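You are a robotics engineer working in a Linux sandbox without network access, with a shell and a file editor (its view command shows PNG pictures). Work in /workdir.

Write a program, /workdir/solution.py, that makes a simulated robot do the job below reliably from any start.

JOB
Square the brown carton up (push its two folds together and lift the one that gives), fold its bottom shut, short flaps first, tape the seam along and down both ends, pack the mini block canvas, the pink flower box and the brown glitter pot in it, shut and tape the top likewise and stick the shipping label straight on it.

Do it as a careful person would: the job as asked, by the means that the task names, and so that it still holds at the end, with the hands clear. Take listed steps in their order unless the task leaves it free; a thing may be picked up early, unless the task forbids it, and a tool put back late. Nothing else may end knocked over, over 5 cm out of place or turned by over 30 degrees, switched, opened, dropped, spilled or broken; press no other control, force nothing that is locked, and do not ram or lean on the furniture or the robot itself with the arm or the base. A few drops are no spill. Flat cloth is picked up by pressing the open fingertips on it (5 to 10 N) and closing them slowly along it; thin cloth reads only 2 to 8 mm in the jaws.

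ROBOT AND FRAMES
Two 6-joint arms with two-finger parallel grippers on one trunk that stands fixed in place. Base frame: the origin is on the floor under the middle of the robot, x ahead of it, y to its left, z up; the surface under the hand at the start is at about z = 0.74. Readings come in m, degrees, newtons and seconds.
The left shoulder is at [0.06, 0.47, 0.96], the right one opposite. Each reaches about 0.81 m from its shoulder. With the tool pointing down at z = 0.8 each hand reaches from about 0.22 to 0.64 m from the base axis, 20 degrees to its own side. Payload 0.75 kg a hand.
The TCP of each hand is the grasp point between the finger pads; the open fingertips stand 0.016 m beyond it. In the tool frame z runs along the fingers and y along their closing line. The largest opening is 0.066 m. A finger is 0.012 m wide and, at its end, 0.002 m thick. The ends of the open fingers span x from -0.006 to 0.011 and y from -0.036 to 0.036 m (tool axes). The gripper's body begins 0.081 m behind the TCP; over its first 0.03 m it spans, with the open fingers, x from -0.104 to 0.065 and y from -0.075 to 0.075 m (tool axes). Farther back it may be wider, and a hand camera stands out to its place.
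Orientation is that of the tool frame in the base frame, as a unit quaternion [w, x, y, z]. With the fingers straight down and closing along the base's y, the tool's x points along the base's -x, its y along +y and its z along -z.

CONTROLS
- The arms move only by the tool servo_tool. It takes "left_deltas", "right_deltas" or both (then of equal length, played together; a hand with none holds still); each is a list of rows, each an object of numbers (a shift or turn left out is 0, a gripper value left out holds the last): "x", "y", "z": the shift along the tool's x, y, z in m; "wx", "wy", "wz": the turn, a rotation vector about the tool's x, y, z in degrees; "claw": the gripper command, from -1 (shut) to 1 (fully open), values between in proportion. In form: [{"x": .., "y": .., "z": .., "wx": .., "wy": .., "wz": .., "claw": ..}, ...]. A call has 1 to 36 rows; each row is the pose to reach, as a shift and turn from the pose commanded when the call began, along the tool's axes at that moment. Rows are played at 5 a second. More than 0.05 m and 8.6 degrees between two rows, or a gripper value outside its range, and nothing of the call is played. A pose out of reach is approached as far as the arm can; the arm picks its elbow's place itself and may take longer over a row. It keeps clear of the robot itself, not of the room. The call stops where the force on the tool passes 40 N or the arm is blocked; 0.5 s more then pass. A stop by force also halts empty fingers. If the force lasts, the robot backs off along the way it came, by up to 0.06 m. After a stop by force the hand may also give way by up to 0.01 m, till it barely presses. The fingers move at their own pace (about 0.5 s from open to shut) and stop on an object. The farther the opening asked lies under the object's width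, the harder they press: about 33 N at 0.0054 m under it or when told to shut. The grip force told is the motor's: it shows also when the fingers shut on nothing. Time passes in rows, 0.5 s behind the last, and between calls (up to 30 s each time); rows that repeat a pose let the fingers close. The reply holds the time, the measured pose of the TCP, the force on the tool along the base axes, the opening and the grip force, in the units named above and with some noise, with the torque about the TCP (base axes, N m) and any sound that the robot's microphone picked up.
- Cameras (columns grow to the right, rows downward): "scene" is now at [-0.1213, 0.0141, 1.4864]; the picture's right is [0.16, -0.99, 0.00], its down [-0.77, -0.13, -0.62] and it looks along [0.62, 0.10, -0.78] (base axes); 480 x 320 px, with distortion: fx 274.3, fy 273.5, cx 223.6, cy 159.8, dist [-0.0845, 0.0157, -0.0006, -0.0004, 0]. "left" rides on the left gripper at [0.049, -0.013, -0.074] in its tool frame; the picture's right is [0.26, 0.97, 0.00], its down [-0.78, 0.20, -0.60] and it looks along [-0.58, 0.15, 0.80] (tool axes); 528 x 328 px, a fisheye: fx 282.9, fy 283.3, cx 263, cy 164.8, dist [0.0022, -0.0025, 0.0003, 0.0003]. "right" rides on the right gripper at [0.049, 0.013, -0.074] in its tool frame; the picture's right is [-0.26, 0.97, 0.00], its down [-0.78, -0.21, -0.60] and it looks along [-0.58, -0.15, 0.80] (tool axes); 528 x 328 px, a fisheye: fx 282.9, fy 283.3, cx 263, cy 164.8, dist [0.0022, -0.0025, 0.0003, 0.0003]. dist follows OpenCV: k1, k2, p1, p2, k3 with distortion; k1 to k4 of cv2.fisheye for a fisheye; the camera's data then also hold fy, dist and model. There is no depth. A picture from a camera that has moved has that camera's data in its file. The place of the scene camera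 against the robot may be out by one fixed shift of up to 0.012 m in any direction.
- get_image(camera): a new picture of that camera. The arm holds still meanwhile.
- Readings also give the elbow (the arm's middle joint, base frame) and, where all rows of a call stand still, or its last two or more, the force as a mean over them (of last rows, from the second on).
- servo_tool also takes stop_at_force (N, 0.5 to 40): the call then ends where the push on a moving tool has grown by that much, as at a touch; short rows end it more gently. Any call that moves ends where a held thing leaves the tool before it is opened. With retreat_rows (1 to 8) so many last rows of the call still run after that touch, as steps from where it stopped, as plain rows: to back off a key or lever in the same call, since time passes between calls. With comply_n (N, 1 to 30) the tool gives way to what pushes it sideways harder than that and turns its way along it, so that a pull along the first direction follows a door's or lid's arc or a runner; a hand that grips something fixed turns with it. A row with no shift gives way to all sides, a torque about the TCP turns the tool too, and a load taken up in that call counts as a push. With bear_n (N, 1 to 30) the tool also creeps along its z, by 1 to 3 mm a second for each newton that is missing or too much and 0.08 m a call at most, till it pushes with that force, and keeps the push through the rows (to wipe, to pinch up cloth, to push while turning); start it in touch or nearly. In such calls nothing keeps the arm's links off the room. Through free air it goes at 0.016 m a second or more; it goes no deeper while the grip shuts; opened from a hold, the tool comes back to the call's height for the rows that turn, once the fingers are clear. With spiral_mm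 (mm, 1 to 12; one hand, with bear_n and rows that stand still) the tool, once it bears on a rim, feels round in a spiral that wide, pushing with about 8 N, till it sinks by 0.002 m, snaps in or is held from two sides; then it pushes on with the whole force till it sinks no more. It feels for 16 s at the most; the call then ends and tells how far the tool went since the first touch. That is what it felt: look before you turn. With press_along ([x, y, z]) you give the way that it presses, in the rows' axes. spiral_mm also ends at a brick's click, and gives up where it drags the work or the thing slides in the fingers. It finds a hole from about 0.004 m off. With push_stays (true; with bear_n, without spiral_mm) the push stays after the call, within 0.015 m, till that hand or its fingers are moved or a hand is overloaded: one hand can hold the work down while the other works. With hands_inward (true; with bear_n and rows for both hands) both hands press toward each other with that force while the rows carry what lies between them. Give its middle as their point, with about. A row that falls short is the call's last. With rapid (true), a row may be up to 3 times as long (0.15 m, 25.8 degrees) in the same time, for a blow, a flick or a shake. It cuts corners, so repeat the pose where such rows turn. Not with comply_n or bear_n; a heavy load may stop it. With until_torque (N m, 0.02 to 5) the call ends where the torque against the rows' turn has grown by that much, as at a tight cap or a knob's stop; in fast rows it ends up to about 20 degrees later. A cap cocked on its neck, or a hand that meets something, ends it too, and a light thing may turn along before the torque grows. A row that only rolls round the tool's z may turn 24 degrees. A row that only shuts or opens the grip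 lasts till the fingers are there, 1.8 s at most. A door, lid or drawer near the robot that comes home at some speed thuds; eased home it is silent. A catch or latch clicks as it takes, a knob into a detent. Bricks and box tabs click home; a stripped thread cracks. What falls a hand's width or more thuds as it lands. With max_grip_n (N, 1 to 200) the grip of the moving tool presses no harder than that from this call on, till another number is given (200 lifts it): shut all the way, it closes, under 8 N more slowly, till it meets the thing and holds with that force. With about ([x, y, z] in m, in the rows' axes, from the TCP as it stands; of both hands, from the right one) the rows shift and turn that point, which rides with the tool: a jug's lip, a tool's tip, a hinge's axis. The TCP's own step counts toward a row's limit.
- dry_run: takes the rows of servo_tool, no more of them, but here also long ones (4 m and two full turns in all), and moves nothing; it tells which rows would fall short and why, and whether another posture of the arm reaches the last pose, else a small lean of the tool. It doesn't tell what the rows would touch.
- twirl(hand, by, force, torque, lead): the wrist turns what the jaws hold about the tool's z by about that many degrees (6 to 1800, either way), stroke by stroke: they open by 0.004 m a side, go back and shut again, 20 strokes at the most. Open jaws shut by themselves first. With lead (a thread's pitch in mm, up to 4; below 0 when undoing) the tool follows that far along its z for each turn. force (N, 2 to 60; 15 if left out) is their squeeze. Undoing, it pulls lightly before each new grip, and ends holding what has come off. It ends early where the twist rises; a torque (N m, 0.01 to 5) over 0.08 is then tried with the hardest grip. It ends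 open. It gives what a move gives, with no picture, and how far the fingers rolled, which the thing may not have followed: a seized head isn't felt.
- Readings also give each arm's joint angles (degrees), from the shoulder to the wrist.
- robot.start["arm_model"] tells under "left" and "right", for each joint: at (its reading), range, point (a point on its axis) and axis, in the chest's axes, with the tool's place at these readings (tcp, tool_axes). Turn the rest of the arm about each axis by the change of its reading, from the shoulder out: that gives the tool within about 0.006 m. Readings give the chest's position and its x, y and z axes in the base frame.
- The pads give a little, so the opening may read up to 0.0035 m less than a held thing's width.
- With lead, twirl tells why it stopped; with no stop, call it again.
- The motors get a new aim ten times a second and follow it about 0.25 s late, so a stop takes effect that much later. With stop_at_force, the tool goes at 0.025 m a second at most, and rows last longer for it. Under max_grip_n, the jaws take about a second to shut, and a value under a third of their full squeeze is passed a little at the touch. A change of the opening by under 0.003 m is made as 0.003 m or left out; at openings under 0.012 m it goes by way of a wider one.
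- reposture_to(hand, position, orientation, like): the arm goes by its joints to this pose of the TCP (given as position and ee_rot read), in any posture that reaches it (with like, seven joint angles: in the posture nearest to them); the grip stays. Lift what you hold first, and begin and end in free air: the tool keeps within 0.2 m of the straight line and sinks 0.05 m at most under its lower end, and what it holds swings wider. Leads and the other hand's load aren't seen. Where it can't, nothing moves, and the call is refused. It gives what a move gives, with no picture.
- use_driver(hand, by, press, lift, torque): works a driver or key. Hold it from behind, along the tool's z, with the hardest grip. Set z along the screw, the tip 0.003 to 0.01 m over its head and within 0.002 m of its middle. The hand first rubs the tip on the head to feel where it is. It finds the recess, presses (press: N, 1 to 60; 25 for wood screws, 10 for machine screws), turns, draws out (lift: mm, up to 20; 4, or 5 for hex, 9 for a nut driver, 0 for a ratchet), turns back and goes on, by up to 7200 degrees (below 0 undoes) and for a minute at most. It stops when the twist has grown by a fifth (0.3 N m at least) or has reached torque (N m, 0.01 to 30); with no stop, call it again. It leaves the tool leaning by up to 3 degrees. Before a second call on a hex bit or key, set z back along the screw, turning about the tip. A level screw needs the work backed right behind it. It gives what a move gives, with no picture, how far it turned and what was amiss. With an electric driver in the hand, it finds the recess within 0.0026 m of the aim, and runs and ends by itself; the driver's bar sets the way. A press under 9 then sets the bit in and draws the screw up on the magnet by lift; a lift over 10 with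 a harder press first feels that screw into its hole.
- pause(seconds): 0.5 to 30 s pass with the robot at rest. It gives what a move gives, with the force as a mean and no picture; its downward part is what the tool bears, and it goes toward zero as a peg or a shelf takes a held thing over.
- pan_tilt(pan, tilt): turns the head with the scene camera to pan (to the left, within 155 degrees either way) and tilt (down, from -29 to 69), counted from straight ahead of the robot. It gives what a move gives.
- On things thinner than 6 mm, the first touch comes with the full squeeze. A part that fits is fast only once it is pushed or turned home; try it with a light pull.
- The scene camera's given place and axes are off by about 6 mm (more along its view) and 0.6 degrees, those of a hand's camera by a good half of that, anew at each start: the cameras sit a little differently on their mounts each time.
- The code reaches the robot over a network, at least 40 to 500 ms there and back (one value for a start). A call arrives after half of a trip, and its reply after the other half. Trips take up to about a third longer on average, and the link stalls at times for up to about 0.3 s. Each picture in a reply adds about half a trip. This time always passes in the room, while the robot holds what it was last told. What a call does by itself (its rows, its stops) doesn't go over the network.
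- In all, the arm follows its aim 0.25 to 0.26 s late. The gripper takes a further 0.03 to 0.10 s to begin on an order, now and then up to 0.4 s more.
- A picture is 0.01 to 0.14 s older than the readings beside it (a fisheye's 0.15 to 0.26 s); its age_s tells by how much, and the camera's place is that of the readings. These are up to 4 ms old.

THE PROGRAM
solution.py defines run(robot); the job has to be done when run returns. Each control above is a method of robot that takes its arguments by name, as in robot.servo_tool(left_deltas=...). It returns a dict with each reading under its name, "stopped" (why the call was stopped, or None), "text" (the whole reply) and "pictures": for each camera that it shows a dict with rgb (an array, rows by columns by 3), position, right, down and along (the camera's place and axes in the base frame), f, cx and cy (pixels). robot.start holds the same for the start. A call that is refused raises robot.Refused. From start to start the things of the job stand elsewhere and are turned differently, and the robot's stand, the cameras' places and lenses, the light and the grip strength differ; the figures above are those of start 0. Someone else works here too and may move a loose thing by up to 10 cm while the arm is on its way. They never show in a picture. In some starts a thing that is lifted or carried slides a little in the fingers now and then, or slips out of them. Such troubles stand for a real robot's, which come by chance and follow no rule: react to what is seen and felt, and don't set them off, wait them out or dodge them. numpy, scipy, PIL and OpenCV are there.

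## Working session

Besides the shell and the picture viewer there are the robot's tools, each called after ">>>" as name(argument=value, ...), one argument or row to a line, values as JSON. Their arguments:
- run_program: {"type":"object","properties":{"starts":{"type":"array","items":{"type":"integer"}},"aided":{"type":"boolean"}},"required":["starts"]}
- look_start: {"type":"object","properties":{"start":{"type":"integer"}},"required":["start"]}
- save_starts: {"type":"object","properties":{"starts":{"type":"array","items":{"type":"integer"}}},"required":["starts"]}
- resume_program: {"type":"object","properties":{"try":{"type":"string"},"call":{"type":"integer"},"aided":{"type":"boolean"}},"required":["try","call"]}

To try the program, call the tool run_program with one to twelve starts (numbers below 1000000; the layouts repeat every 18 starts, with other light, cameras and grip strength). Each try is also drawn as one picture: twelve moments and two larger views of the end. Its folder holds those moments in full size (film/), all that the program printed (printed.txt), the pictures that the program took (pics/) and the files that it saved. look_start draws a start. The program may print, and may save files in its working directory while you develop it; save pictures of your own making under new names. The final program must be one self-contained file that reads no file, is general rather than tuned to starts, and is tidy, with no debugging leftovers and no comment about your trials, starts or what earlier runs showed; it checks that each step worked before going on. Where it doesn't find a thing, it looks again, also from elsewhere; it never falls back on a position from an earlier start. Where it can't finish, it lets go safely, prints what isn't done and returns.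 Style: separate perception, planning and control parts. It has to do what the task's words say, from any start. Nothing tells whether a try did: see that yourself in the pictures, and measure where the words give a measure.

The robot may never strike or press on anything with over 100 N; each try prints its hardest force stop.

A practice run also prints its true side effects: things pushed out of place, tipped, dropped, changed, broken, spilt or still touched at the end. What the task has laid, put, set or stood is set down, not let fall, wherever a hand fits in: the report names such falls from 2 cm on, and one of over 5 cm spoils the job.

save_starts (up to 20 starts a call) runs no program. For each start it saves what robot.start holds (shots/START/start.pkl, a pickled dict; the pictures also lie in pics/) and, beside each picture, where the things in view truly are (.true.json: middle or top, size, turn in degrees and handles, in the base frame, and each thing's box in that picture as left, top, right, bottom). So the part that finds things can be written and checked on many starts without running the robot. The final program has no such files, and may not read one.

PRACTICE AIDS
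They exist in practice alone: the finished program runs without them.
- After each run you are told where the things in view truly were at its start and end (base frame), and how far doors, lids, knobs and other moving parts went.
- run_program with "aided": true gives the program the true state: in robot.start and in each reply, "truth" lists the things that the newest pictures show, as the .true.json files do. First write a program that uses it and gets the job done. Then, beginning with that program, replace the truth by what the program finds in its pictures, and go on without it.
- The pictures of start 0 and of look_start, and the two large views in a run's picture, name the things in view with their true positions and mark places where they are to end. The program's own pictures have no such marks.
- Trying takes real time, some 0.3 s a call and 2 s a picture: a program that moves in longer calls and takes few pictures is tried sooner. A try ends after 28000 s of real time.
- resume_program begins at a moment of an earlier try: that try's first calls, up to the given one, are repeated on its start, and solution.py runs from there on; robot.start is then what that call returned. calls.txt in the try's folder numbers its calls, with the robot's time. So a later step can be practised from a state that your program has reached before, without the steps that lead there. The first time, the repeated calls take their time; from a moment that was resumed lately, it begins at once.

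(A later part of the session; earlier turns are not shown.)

```bash
cd /workdir && cat src/job.py
```

```text
# ======================================================================================
# The job
# ======================================================================================

# Where each hand's camera looks at the flat carton from, and how the hand is rolled, to show the errors of all joints.
CALIBRATION_EYES = {
    "right": [((0.27, -0.40, 1.03), 60), ((0.25, -0.32, 0.98), -60), ((0.24, -0.16, 0.99), 60), ((0.48, -0.21, 1.0), 30),
              ((0.45, -0.15, 1.04), -30), ((0.33, -0.25, 1.1), 0), ((0.42, -0.45, 0.98), 0), ((0.46, -0.45, 0.93), -60)],
    "left": [((0.32, 0.15, 0.99), -60), ((0.39, 0.09, 1.06), -60), ((0.23, 0.04, 1.0), -60), ((0.24, 0.01, 1.03), 60),
             ((0.34, 0.05, 1.0), 0), ((0.51, 0.10, 0.99), 30), ((0.42, 0.10, 0.95), -30), ((0.30, 0.10, 1.12), 90)]}
MIDDLE = vec(0.48, -0.15, TABLE)
TRIES = 5


class Worker:
    """Looks for things, and takes the hands along plans."""

    def __init__(self, robot):
        self.bot = Bot(robot)
        self.planner = Planner(self.bot.arms)
        self.table, self.head, self.things = {}, np.zeros(6), {}

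    @property
    def carton(self):
        return self.things[CARTON]

    def note(self, name, thing):
        self.things[name] = thing
        self.planner.things[name] = thing.blocks()
        return thing

    def shot(self, camera):
        view = self.bot.picture(camera)
        if camera in HANDS:
            return Shot(view.on_arm(self.bot.arms[camera]), self.table[camera])
        arms = [self.planner.body(hand, self.bot.posture(hand), self.bot.gap(hand)) for hand in HANDS]
        return Shot(view.moved(self.head), self.table[camera], arms)

    def spot(self, name, shot, span=0.12, turn=24):
        """The thing if the shot shows it, else None."""
        thing, score = locate(shot, self.things[name], span, turn)
        return self.note(name, thing) if score > 0.3 else None

    def find(self, name, span=0.12, turn=24):
        """Looks for a thing with the head, then with the hands out of the way, then with the hands' cameras."""
        if self.spot(name, self.shot("scene"), span, turn):
            return self.things[name]
        self.park()
        if self.spot(name, self.shot("scene"), max(span, 0.3), 90):
            return self.things[name]
        for hand, x in itertools.product(HANDS, (0.3, 0.45)):
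            pose = looking(hand, vec(x, 0.3 * SIDE[hand] - 0.1, 1.12), at_height(self.things[name].p, TABLE))
            if hand in self.table and self.planner.worth([leg(**{hand: pose})]) > 0:
                self.go(hand, [pose])
                found = self.spot(name, self.shot(hand), 0.25, 90)
                self.park(hand)
                if found:
                    return found
        raise Trouble(f"the {name} is nowhere to be seen")

    def sure(self, thing, *rivals):
        """How far the head's picture shows a thing rather than any of its rivals."""
        shot = self.shot("scene").masked(thing.colour)
        return min(favours(shot, thing, rival) for rival in rivals)

    def recognise(self, *cartons):
        """Looks which of these the carton is like now."""
        shot = self.shot("scene")
        self.note(CARTON, max((locate(shot, carton, 0.12, 24) for carton in cartons), key=lambda found: found[1])[0])

    def back_off(self, hand, *offsets):
        """Shifts a hand as far as it reaches."""
        with contextlib.suppress(Trouble):
            self.bot.shift(hand, *offsets, step=0.015)

    def lift_out(self):
        """If the right hand reaches down into the carton, takes it straight up out of it."""
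        aim, box = self.bot.aim("right"), self.carton.blocks()[0]
        if aim.R[2, 2] < -0.85 and box.distance(aim.p[None])[0] < 0:
            if not len(self.planner.load["right"]):
                self.bot.grip("right", OPEN)
            self.back_off("right", Z * (corners(box)[:, 2].max() + 0.06 - aim.p[2]))

    def let_go(self):
        """Takes the empty hands off whatever they touch, and parks them."""
        hands = [hand for hand in HANDS if not len(self.planner.load[hand])]
        for hand in hands:
            if self.planner.clearance(hand, [self.bot.posture(hand)], OPEN) < 0.015:
                back = -self.bot.aim(hand).R[:, 2] * 0.03
                self.back_off(hand, back + Z * 0.005, back + Z * 0.06)
        self.park(*hands)

    def go(self, hand, poses):
        """Takes the hand round all things to the first of the poses, in a posture that suits the others too."""
        bot, planner = self.bot, self.planner
        end, gap = planner.track(hand, poses, bot.posture(hand)).joints[0], poses[0].gap
        other = planner.body(OTHER[hand], bot.posture(OTHER[hand]), OPEN)
        for _ in range(5 if bot.arms[hand].margin(end) > -2 else 0):
            why = bot.travel(hand, planner.route(hand, bot.posture(hand), end, OPEN if gap is None else gap, other), gap)
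            if not why and np.abs(bot.readings(hand) + bot.arms[hand].offset - end).max() < 8:
                return
            bot.resync(hand)
            if not bot.now["stopped"] and planner.clearance(hand, [bot.posture(hand), end], OPEN) > 0.06:
                with contextlib.suppress(Trouble):
                    bot.swing_to(hand, end)
        raise Trouble(f"the {hand} hand does not get to {np.round(poses[0].p, 2)}")

    def park(self, *hands):
        for hand in hands or HANDS:
            if np.linalg.norm(self.bot.aim(hand).p - HOME[hand].p) > 0.01:
                self.go(hand, [HOME[hand]])

    def approach(self, plan):
        for hand, poses in joined(plan).items():
            self.go(hand, poses)

    def follow(self, plan, **options):
        """Takes the hands through the legs of a plan."""
        for ways, pace in plan:
            why = self.bot.move(**ways, **pace, **options)
            if why:
                raise Trouble(f"a hand was stopped ({why})")

    def choose(self, options, make, ignore=()):
        """The plan for the best of the options."""
        value, arguments = self.planner.best(options, make, ignore)
        if value < -0.5:
            raise Trouble("the hands have no room or no reach for it")
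        return arguments

    def begin(self, name, make):
        """Brings the hands to the start of the plan make(thing), and returns the plan once the thing is still there."""
        thing = self.find(name)
        for _ in range(4):
            plan = make(thing)
            self.approach(plan)
            old, thing = thing, self.find(name)
            if moved(old, thing) < 0.012:
                return make(thing)
        raise Trouble(f"the {name} keeps moving")


class Job(Worker):
    """The steps of the job; each ends with a check that it has worked."""

    def __init__(self, robot):
        super().__init__(robot)
        self.slip = self.gun_home = self.taken = self.label_skew = None
        self.failures, self.gape, self.drift, self.pry = 0, 0.0, 0.0, 0.0

    def attempt(self, step, *arguments):
        """Does a step, and again after a failure, from hands that are empty and clear."""
        for self.failures in range(TRIES):
            try:
                return step(*arguments)
            except Trouble as trouble:
                last = trouble
                self.recover()
        raise last

    @property
    def aside(self):
        """Once a step has failed twice, it is aimed a little to either side."""
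        return (0, 0, 0.007, -0.007, 0)[self.failures]

    def recover(self):
        for action in (self.withdraw_gun, self.lift_out, self.put_item_back, self.let_go, self.put_gun_back, self.park):
            with contextlib.suppress(Trouble):
                action()

    def look_round(self):
        """Finds the things on the table, and how the arms and the cameras are off."""
        self.bot.call("pan_tilt", pan=-10, tilt=48)
        self.planner.things["unseen"] = [Block.spanning((0.62, -1, 0), (1, 1, 1.0)), Block.spanning((0, -1, 0), (1, 1, 0.84))]
        self.park()
        self.table["scene"] = table_colour([self.bot.picture("scene")])
        self.things = {CARTON: Flat(MIDDLE, 90), GUN: Gun.lying(MIDDLE - Y * 0.33, 0),
                       LABEL: Label(at_height(MIDDLE + Y * 0.3, Label.FED), 0), LEAFLET: Leaflet(MIDDLE + X * 0.18, 0)}
        self.things.update({name: Item(MIDDLE + Y * 0.25, 0, name) for name in ITEMS})
        self.spot(LEAFLET, self.shot("scene"), 0.22, 32)
        self.calibrate()
        shot = self.shot("scene")
        self.spot(LEAFLET, shot)
        for name in (GUN, LABEL) + ITEMS:
            if not self.spot(name, shot, 0.3, 90 if name in ITEMS else 60):
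                self.find(name, 0.4, 90)
        del self.planner.things["unseen"]

    def calibrate(self):
        for _ in range(3):
            flat, views = self.find(CARTON, 0.26, 60), {hand: [] for hand in HANDS}
            for hand, eyes in CALIBRATION_EYES.items():
                for eye, roll in eyes:
                    pose = looking(hand, vec(*eye), flat.p, roll)
                    if self.planner.worth([leg(**{hand: pose})], ("unseen",)) > 0:
                        self.go(hand, [pose])
                        views[hand].append(self.bot.picture(hand))
                self.park(hand)
                self.table[hand] = table_colour(views[hand])
            scene = Shot(self.bot.picture("scene"), self.table["scene"])
            if moved(flat, self.find(CARTON)) < 0.005:
                arms, head, fit = calibrate(flat, scene, {hand: [Shot(v, self.table[hand]) for v in views[hand]] for hand in HANDS})
                if fit > 0.55:
                    self.bot.arms.update(arms)
                    self.head = head
                    return
        raise Trouble("the cameras' pictures do not agree")

    def make_room(self):
        """Moves items that are in the way, and slides the flat carton to where both hands get at its folds."""
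        for _ in range(4):
            flat = self.find(CARTON)
            goal, room = clearing(self.planner, flat, [self.find(name, turn=90) for name in ITEMS])
            blocking = [self.things[name] for name in ITEMS if leeway(self.things[name], *room) < 0.008]
            for item in sorted(blocking, key=lambda item: -item.p[1]):
                self.move_item("left", item.name, [(cost, p, yaw) for cost, p, yaw in OUT_OF_THE_WAY
                                                   if leeway(item._replace(p=p, yaw=yaw), *room) > 0.025])
            if moved(flat, goal) > 0.008:
                self.drag_carton(goal)
            elif not blocking:
                return

    def drag_carton(self, goal):
        """One hand hardly turns the carton as it slides it, so for a turn both take part if they can."""
        turn = abs(wrap(goal.yaw - self.carton.yaw))
        options = [(lean / 100 + 0.5 * (turn > 12), lean, {"right": 0.0}) for lean in (0, 6, 12)]
        if turn > 12 and isinstance(self.carton, Flat):
            options += [(0, 12, {"left": spot, "right": spot - 0.23}) for spot in (0.13, 0.155)]
        how = self.choose(options, lambda *how: dragging(self.carton, goal, *how), (CARTON, "table"))
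        self.follow(self.begin(CARTON, lambda carton: dragging(carton, goal, *how))[1:])
        self.note(CARTON, goal)
        self.park()
        self.find(CARTON)

    def take_item(self, hand, name, how_for):
        """Grips an item; how_for(item) tells how, and that is returned."""
        for _ in range(4):
            old = self.find(name, turn=90)
            how = how_for(old)
            self.approach(picking(hand, old, *how))
            item = self.spot(name, self.shot(hand), 0.035, 12)
            if item and moved(old, item) < 0.02:
                self.follow(picking(hand, item, *how)[1:])
                self.bot.grip(hand, 0.0, 7, 8)
                if self.holds(hand, item):
                    grasp = grasp_of(item, *how)._replace(gap=None)
                    self.taken = hand, item, grasp
                    self.planner.load[hand] = (corners(item.blocks()[0]) - grasp.p) @ grasp.R
                    del self.planner.things[name]
                    return how
                self.release(hand)
            self.park(hand)
        raise Trouble(f"the {hand} hand gets no hold of the {name}")

    def holds(self, hand, item):
        return abs(self.bot.gap(hand) + 0.002 - item.size[1]) < 0.007

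    def release(self, hand, rise=0.07):
        self.taken, self.planner.load[hand] = None, np.zeros((0, 3))
        self.bot.grip(hand, OPEN, 4)
        self.bot.shift(hand, Z * rise, step=0.018)

    def put_item_back(self):
        """If a hand was stopped with an item, sets that down where it was taken."""
        if self.taken:
            hand, item, grasp = self.taken
            if self.bot.gap(hand) > 0.02:
                self.go(hand, [shifted(grasp, Z * 0.048)])
                self.follow([leg(**{hand: grasp}, step=0.012, hold=2)])
            self.note(item.name, item)
            self.release(hand)

    def move_item(self, hand, name, places):
        goals = []

        def how_for(item):
            value, (goal, *how) = moving(self.planner, hand, item, places)
            if value < -0.5:
                raise Trouble(f"the {hand} hand has no room or no reach for the {name}")
            goals.append(goal)
            return how

        how = self.take_item(hand, name, how_for)
        self.follow(carrying(hand, self.things[name], goals[-1], *how))
        self.note(name, goals[-1])
        self.release(hand)
        self.park(hand)

    def square(self):
        """Squares the carton up; if a try has left it partly open, it is first pressed flat again."""
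        if self.gape:
            self.drag_carton(Flat(at_height(self.carton.p + Y * 0.03 * sin(self.carton.angle), TABLE), self.carton.yaw))
        self.make_room()
        options = [(abs(spot) * 3 + k / 10, spot, SQUARING_GOAL + by)
                   for spot in (0, 0.02, -0.02, 0.035, -0.035) for k, by in enumerate((ZERO, Y * 0.015, -Y * 0.012, -X * 0.015))]
        spot, goal = self.choose(options, lambda *how: squaring(self.carton, *how), ("table", CARTON))
        plan, flat = self.begin(CARTON, lambda flat: squaring(flat, spot, goal, gape=self.gape)), self.carton
        try:
            self.follow(plan[:1])
            lifts = [self.feel_table(hand, plan[1].ways[hand][0]) for hand in HANDS]
            self.open_up(flat, squaring(flat, spot, goal, lifts, self.gape)[2:])
            self.note(CARTON, Carton.opened(goal, 90, 88))
        finally:
            self.let_go()
            self.recognise(flat, *(Carton.opened(goal, 90, angle) for angle in range(15, 101, 8)))
        if self.carton.angle < 68:
            raise Trouble("the carton does not stay square")

    def open_up(self, flat, plan):
        self.gape = 0.0025
        try:
            self.follow(plan[:3], despite=STRAINING)
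            if self.sure(Carton.opened(flat.fold, flat.yaw, 30), tilted(flat, 12)) < 0:
                raise Trouble("the right fold does not give")
< truncated lines 315-364 >
...!= up:
            raise Trouble("the carton does not turn over")

    def straighten(self, site):
        """Brings the carton to a site, unless it is near there and the hands reach all of the site's plans where it is."""
        carton = self.find(CARTON)
        if min(apart(carton.p, place) for place in site.places) > 0.04 or suitability(self.planner, carton, site) < 0.35:
            self.shift_carton(carton.up, site)

    def stayed(self, carton):
        """Whether the carton is still where it was, as it is if its flaps gave way to the hands."""
        return moved(carton, self.find(CARTON)) < 0.03

    def short_flaps(self):
        return dict(zip(HANDS, self.carton.flaps[self.carton.upper, "short"]))

    def note_short_flap(self, side, angle):
        return self.note(CARTON, self.carton.folded("short", *{**self.short_flaps(), side: angle}.values()))

    def fold_short_flaps(self):
        """Pushes each short flap in and creases it, unless that has been done."""
        self.straighten(FOLDING)
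        for side in HANDS:
            if self.short_flaps()[side] < 50:
                self.follow(self.begin(CARTON, lambda carton: folding_short(carton, side)), despite=SPRINGING)
                if not self.stayed(self.note_short_flap(side, 45)):
                    self.note_short_flap(side, 0)
                    raise Trouble(f"the {side} short flap does not give")
                self.note_short_flap(side, 55)
        self.park("left")
        for side in reversed(HANDS):
            if self.short_flaps()[side] < 90:
                self.follow(self.begin(CARTON, lambda carton: creasing(carton, SIDE[side]))[1:], despite=SPRINGING)
                self.note_short_flap(side, 96)
        self.park()
        carton, shot = self.find(CARTON), self.shot("scene")
        angles = [short_flap_angle(shot, carton, SIDE[side]) for side in HANDS]
        if min(angles) < 85 and self.failures < 2:
            self.note(CARTON, carton.folded("short", *angles))
            raise Trouble("a short flap does not stay folded")

    def fold_long_flaps(self):
        self.straighten(TAPING)
        self.follow(self.begin(CARTON, folding_long)[1:], despite=SPRINGING)
        carton = self.note(CARTON, self.carton.folded("long", 48, 48))
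        self.park()
        if not self.stayed(carton) or self.sure(self.carton, self.carton.folded("long", 0, 48), self.carton.folded("long", 0, 0)) < 0:
            self.note(CARTON, self.carton.folded("long", 0, 0))
            raise Trouble("the long flaps are not folded in")

    def hold_shut(self):
        self.follow(self.begin(CARTON, pressing_shut))
        if self.bot.where("left").p[2] - self.bot.aim("left").p[2] > 0.01:
            raise Trouble("the long flaps do not go down")
        self.note(CARTON, self.carton.folded("long", 90, 90))

    def carry_gun(self, slip):
        """Takes note of how the gun has slipped in the right hand, or with None that it has left it."""
        self.slip = slip
        if slip is None:
            self.bot.bear("right")
            self.planner.load["right"] = np.zeros((0, 3))
        else:
            held = Gun.held(*slip)
            self.bot.bear("right", Gun.WEIGHT, held.at(Gun.CENTRE), held.at(Gun.ROLLER))
            self.planner.load["right"] = np.vstack([block.points(0.03) for block in held.blocks()])
            self.planner.things.pop(GUN, None)

    def look_at_gun(self, drift=ZERO):
        """Looks how the gun lies in the hand, which is off by drift, and tells whether it can be worked with."""
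        self.carry_gun(gun_slip(self.shot("scene"), shifted(self.bot.where("right"), drift), self.slip))
        return self.slip[1] < 8

    def take_gun(self):
        for _ in range(5):
            old = self.find(GUN, turn=60)
            self.approach(taking_gun(old))
            gun = self.spot(GUN, self.shot("right"), 0.035, 12)
            if gun and moved(old, gun) < 0.02:
                self.gun_home = self.gun_home or gun
                self.follow(taking_gun(gun)[1:])
                self.bot.shift("right", Z * np.clip((self.bot.now["right_ft_force"][2] - 8) / 2500, 0, 0.003))
                self.bot.grip("right", 0.0, 4)
                self.carry_gun(np.zeros(3))
                if not self.bot.shift("right", Z * 0.035, step=0.012, hold=1) and self.look_at_gun() and self.slip[0] < 0.008:
                    return
                self.lay_gun(gun)
            self.park("right")
        raise Trouble("the right hand gets no hold of the tape gun")

    def lay_gun(self, place):
        if self.bot.gap("right") > 0.01:
            self.approach(laying_down(place, *self.slip))
            self.look_at_gun()
            plan = laying_down(place, *self.slip)
            self.follow(plan[:2])
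            self.carry_gun(None)
            self.follow(plan[2:], despite=SPRINGING)
            self.note(GUN, place)
        self.carry_gun(None)
        self.note(GUN, self.things[GUN])
        self.bot.grip("right", 0.053, 3)
        self.back_off("right", Z * 0.1)

    def withdraw_gun(self):
        """If the hand was stopped with the gun at the carton, takes the gun off it."""
        if self.slip is not None:
            s, z = self.roller()
            if abs(s) < END + 0.04 and -0.08 < z < 0.04:
                out = self.carton.along * np.copysign(0.03 * (z < 0), s)
                self.back_off("right", out, out + Z * (max(0.0, -z) + 0.05))

    def put_gun_back(self):
        """Lays the gun where it lay; while the carton has yet to be turned over, no nearer to it than leaves room for that."""
        if self.slip is None:
            return
        aside = np.clip(self.gun_home.p[1] + 0.5, 0, 0.08) if self.carton.up == "bottom" else 0.0
        place = self.gun_home.nudged((0, -aside, 0))
        for _ in range(3):
            if self.slip is not None:
                self.lay_gun(place)
            self.park("right")
            gun = self.find(GUN, turn=60)
            if apart(gun.p, place.p) < 0.03 and abs(wrap(gun.yaw - place.yaw)) < 18:
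                return
            self.take_gun()
        raise Trouble("the tape gun is not back in its place")

    def roll(self, places, step=0.006):
        """Takes the gun's roller through places; returns what was heard meanwhile."""
        self.bot.listen()
        aimed = self.carton._replace(p=self.carton.at(0, -self.drift, 0))
        self.follow([leg(right=[rolling(aimed, Gun.held(*self.slip, self.pry), *place) for place in places], step=step, turn=4, hold=2)])
        return self.bot.listen()

    def roller(self):
        """How far along the seam and above the lid the gun's roller is, going by the arm's readings."""
        pose = self.bot.where("right")
        p = Gun.held(*self.slip, self.pry).placed(pose.p, pose.R).at(Gun.ROLLER) - self.carton.at(0, 0, LID)
        return p @ self.carton.along, p[2]

    def roll_up(self):
        """Rolls up the right end step by step. Where the gun gives, the hand follows up to keep its push."""
        heard = ""
        for s, *rest in TAPE_WAY["touch"] + TAPE_WAY["climb"]:
            heard += self.roll([(s + np.clip(ROLLED + self.roller()[0] - 0.008, 0, 0.008), *rest)])
        return heard

    def roll_down(self):
        """Rolls down the left end step by step. Where the gun pries the jaws, the hand rolls against it to keep its push.

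        That is done again if too little tape was heard to come off, and from lower if the roller hung on the edge.
        """
        options = [(0, 18), (0.1, 22), (0.3, 26), (0.5, 30)]
        way = descent(*self.choose(options, lambda tilt: taping(self.carton, Gun.held(*self.slip), tilt), (CARTON,)))
        top = 0.0
        for again in range(3):
            if again:
                self.roll([(way[0][0], self.roller()[1], way[0][2])])
            places = [(s, min(z, top), *rest) for s, z, *rest in way]
            heard = self.roll(places[:3])
            for place in places[3:]:
                self.pry = np.clip(self.pry + np.clip((ROLLED - self.roller()[0]) / 0.0016, -2, 6), 0, 18)
                heard += self.roll([place])
            if self.roller()[1] > -0.033:
                top = places[2][1] - 0.007
            elif again or heard.count("rip") >= 3:
                return

    def lay_tape(self):
        """Rolls tape up the right end, along the seam and down the left end, while the left hand holds the carton."""
        self.find(CARTON, 0.04, 8)
        self.approach(taping(self.carton, Gun.held(*self.slip)))
        self.pry = 0.0
        self.roll(TAPE_WAY["hover"], 0.015)
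        self.roll(TAPE_WAY["come"], 0.015)
        if not self.look_at_gun():
            raise Trouble("the tape gun has slipped in the hand")
        self.drift = roller_drift(self.shot("scene"), self.bot.where("right"), self.slip) + self.aside
        self.roll(TAPE_WAY["come"][-1:])
        heard = self.roll_up()
        if (self.bot.where("right").p - self.bot.aim("right").p) @ self.carton.along > 0.025:
            raise Trouble("the carton gives way to the tape gun")
        if "rip" not in heard + self.roll(TAPE_WAY["mount"]):
            raise Trouble("the tape does not stick")
        self.bot.shift("left", Z * 0.03 + self.carton.along * 0.015, step=0.01)
        self.follow([leg(left=holding_corner(self.carton, 0.03))])
        for place in TAPE_WAY["cross"]:
            self.roll([place])
        self.look_at_gun(np.cross(self.carton.along, Z) * (self.drift - 0.003))
        self.follow([leg(left=[holding_corner(self.carton, 0), holding_corner(self.carton, 0, 16)], step=0.008, hold=2)])
        self.roll(TAPE_WAY["round"])
        self.roll_down()
        cut = any("snap" in self.roll([place]) for place in TAPE_WAY["cut"])
        if "snap" not in self.roll(TAPE_WAY["leave"], 0.015) and not cut:
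            raise Trouble("the tape is not cut")
        self.back_off("left", Z * 0.025 + self.carton.along * 0.02)
        self.park("left")

    def is_taped(self):
        """Whether the flaps stay shut, and tape shows all along the seam and on both ends."""
        carton, across = self.find(CARTON), np.cross(self.carton.along, Z)
        shot = self.shot("scene")
        found = [taped(shot, np.array([carton.at(s, 0, LID) for s in np.linspace(-0.1, 0.1, 11)]), across)]
        for hand in HANDS:
            options = [(abs(far - 0.14) + abs(high - 0.06), far, high) for far in (0.14, 0.11, 0.17) for high in (0.06, 0.1, 0.14)]
            self.approach(at_tails(carton, hand, *self.choose(options, lambda *how: at_tails(carton, hand, *how))))
            tail = np.array([carton.at(SIDE[hand] * END, 0, LID - z) for z in np.arange(0.012, 0.08, 0.006)])
            found.append(taped(self.shot(hand), tail, across))
            self.park(hand)
        return found[0].min() > 0.2 and min(found[1][:5].min(), found[2][:5].min()) > 0.13

    def tape(self):
        self.straighten(TAPING)
        self.hold_shut()
        self.take_gun()
        self.lay_tape()
        self.put_gun_back()
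        if not self.is_taped():
            raise Trouble("the tape is not all on")

    def is_packed(self, name):
        """Whether the right hand's camera sees an item in the carton."""
        carton = self.find(CARTON)
        self.approach(over_opening(carton))
        shown = area_inside(self.shot("right"), carton, self.things[name].colour)
        self.park("right")
        return shown > 0.0008

    def pack(self, name):
        """The left hand passes an item on by way of the table, and the right one sets it into the carton."""
        def how_for(item):
            turn = 15 - item.yaw if item.round else 180 * round((15 - item.yaw) / 180)
            return self.choose([(0, turn, STOWING_LEAN)], lambda *how: picking("right", item, *how), ITEMS)

        if self.failures and self.is_packed(name):
            self.planner.things.pop(name, None)
            return
        self.straighten(PACKING)
        for other in ITEMS:
            if other != name and other in self.planner.things and nearness(self.find(other, turn=90).blocks(), RELAY_ROOM) < 0:
                self.move_item("left", other, OUT_OF_THE_WAY)
        self.move_item("left", name, relays(self.planner, self.things[name]))
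        self.take_item("right", name, how_for)
        start = self.bot.aim("right")
        self.follow([leg(right=shifted(start, Z * 0.04), step=0.012),
                     leg(right=start._replace(p=at_height(start.p, self.carton.p[2] + LEGS + 0.06)))])
        plan = stowing(self.find(CARTON), self.things[name], self.aside)
        self.follow(plan)
        self.release("right", (plan[0].ways["right"][0].p - self.bot.aim("right").p)[2])
        if not self.is_packed(name):
            raise Trouble(f"the {name} is not seen in the carton")

    def take_label(self):
        self.straighten(LABELLING)
        label = self.find(LABEL)
        skew, = self.choose([(k / 10, -7.5 * k) for k in range(6)], lambda skew: taking_label(label, skew), (LABEL,))
        plan = self.begin(LABEL, lambda label: taking_label(label, skew))
        self.follow(plan[1:3])
        self.bot.grip("left", 0.0, 4)
        self.follow(plan[3:], despite=SPRINGING)
        if locate(self.shot("scene"), self.things[LABEL], 0.02, 8)[1] > 0.3:
            raise Trouble("the label is still on its feeder")
        self.label_skew = skew

    def stick_label(self):
        if self.label_skew is not None:
            plan = self.begin(CARTON, lambda carton: labelling(label_on(carton), self.label_skew))
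            self.label_skew = None
            self.follow(plan, despite=SPRINGING)
        self.park()
        carton = self.find(CARTON)
        self.note(LABEL, label_on(carton))
        label = self.spot(LABEL, self.shot("scene"), 0.04, 20)
        if not label or abs(wrap(label.yaw - carton.yaw)) > 6:
            raise Trouble("the label is not seen straight on the carton")

    def steps(self):
        """Each step: what it is called, its method and its arguments."""
        def shutting(end):
            return [(f"fold the short {end} flaps", self.fold_short_flaps), (f"fold the long {end} flaps", self.fold_long_flaps),
                    (f"tape the {end}", self.tape)]

        return [("find the things", self.look_round), ("square the carton up", self.square),
                ("stand it bottom up", self.turn_up, "bottom"), *shutting("bottom"), ("turn it over", self.turn_up, "top"),
                *((f"pack the {name}", self.pack, name) for name in ITEMS), *shutting("top"),
                ("take the label", self.take_label), ("stick the label on", self.stick_label)]


def run(robot):
    job = Job(robot)
    steps = job.steps()
    for k, (_, *step) in enumerate(steps):
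        try:
            job.attempt(*step)
        except Trouble as trouble:
            print(f"Stopped, because {trouble}. Not done: " + ", ".join(words for words, *_ in steps[k:]) + ".")
            return
    print("The job is done.")
```

```bash
cd /workdir && sed -n 313,366p src/job.py
```

```text
            if self.sure(Carton.opened(flat.fold, flat.yaw, 30), tilted(flat, 12)) < 0:
                raise Trouble("the right fold does not give")
            self.follow(plan[3:], despite=STRAINING)
        except Trouble:
            self.back_off("left", Z * 0.005, heading(flat.yaw) * 0.04 + Z * 0.05)
            self.follow(unhooking(self.bot.aim("right"), flat.yaw))
            raise

    def feel_table(self, hand, pose):
        """How much higher than reckoned the table is for a hand that should just touch it in this pose."""
        self.follow([leg(**{hand: shifted(pose, Z * 0.01)}, step=0.012, hold=2)])
        force = self.bot.now[hand + "_ft_force"][2]
        for z in np.arange(0.006, -0.012, -0.002):
            self.follow([leg(**{hand: shifted(pose, Z * z)}, hold=1)])
            rise = self.bot.now[hand + "_ft_force"][2] - max(force, 3)
            if rise > 7:
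                return max(self.bot.where(hand).p[2] - pose.p[2], z + rise / 4500)
        raise Trouble(f"the {hand} hand does not feel the table")

    def shift_carton(self, up, site, least=-0.5):
        """Lifts the carton by its ends and sets it down at a site, with that side up; not if that is worth less than least."""
        carton = self.find(CARTON)
        value, (goal, *how) = best_hug(self.planner, carton, up, site)
        if value < least:
            return False
        plan = self.begin(CARTON, lambda carton: hugging(carton, goal, *how))
        try:
            self.follow(plan)
            self.note(CARTON, goal)
        finally:
            self.let_go()
            self.recognise(goal, carton._replace(angle=90))
        return True

    def turn_over(self):
        """Gives the carton a quarter turn; if the hands hardly reach for that, they first bring it to a better place."""
        up = NEXT_UP[self.carton.up]
        site = LYING if up == "front" else FOLDING
        if self.shift_carton(up, site, 0.2):
            return
        if up == "front":
            self.shift_carton("bottom", FOLDING)
        elif apart(self.carton.p, LYING_SPOT) > 0.04:
            self.drag_carton(Carton.resting(LYING_SPOT, 92, self.carton.up, self.carton.angle, self.carton.flaps))
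        if not self.shift_carton(up, site):
            raise Trouble("the hands have no room or no reach to turn the carton over")

    def turn_up(self, up):
        for _ in range(5):
            if self.carton.up != up:
                self.turn_over()
        if self.carton.up != up:
            raise Trouble("the carton does not turn over")
```

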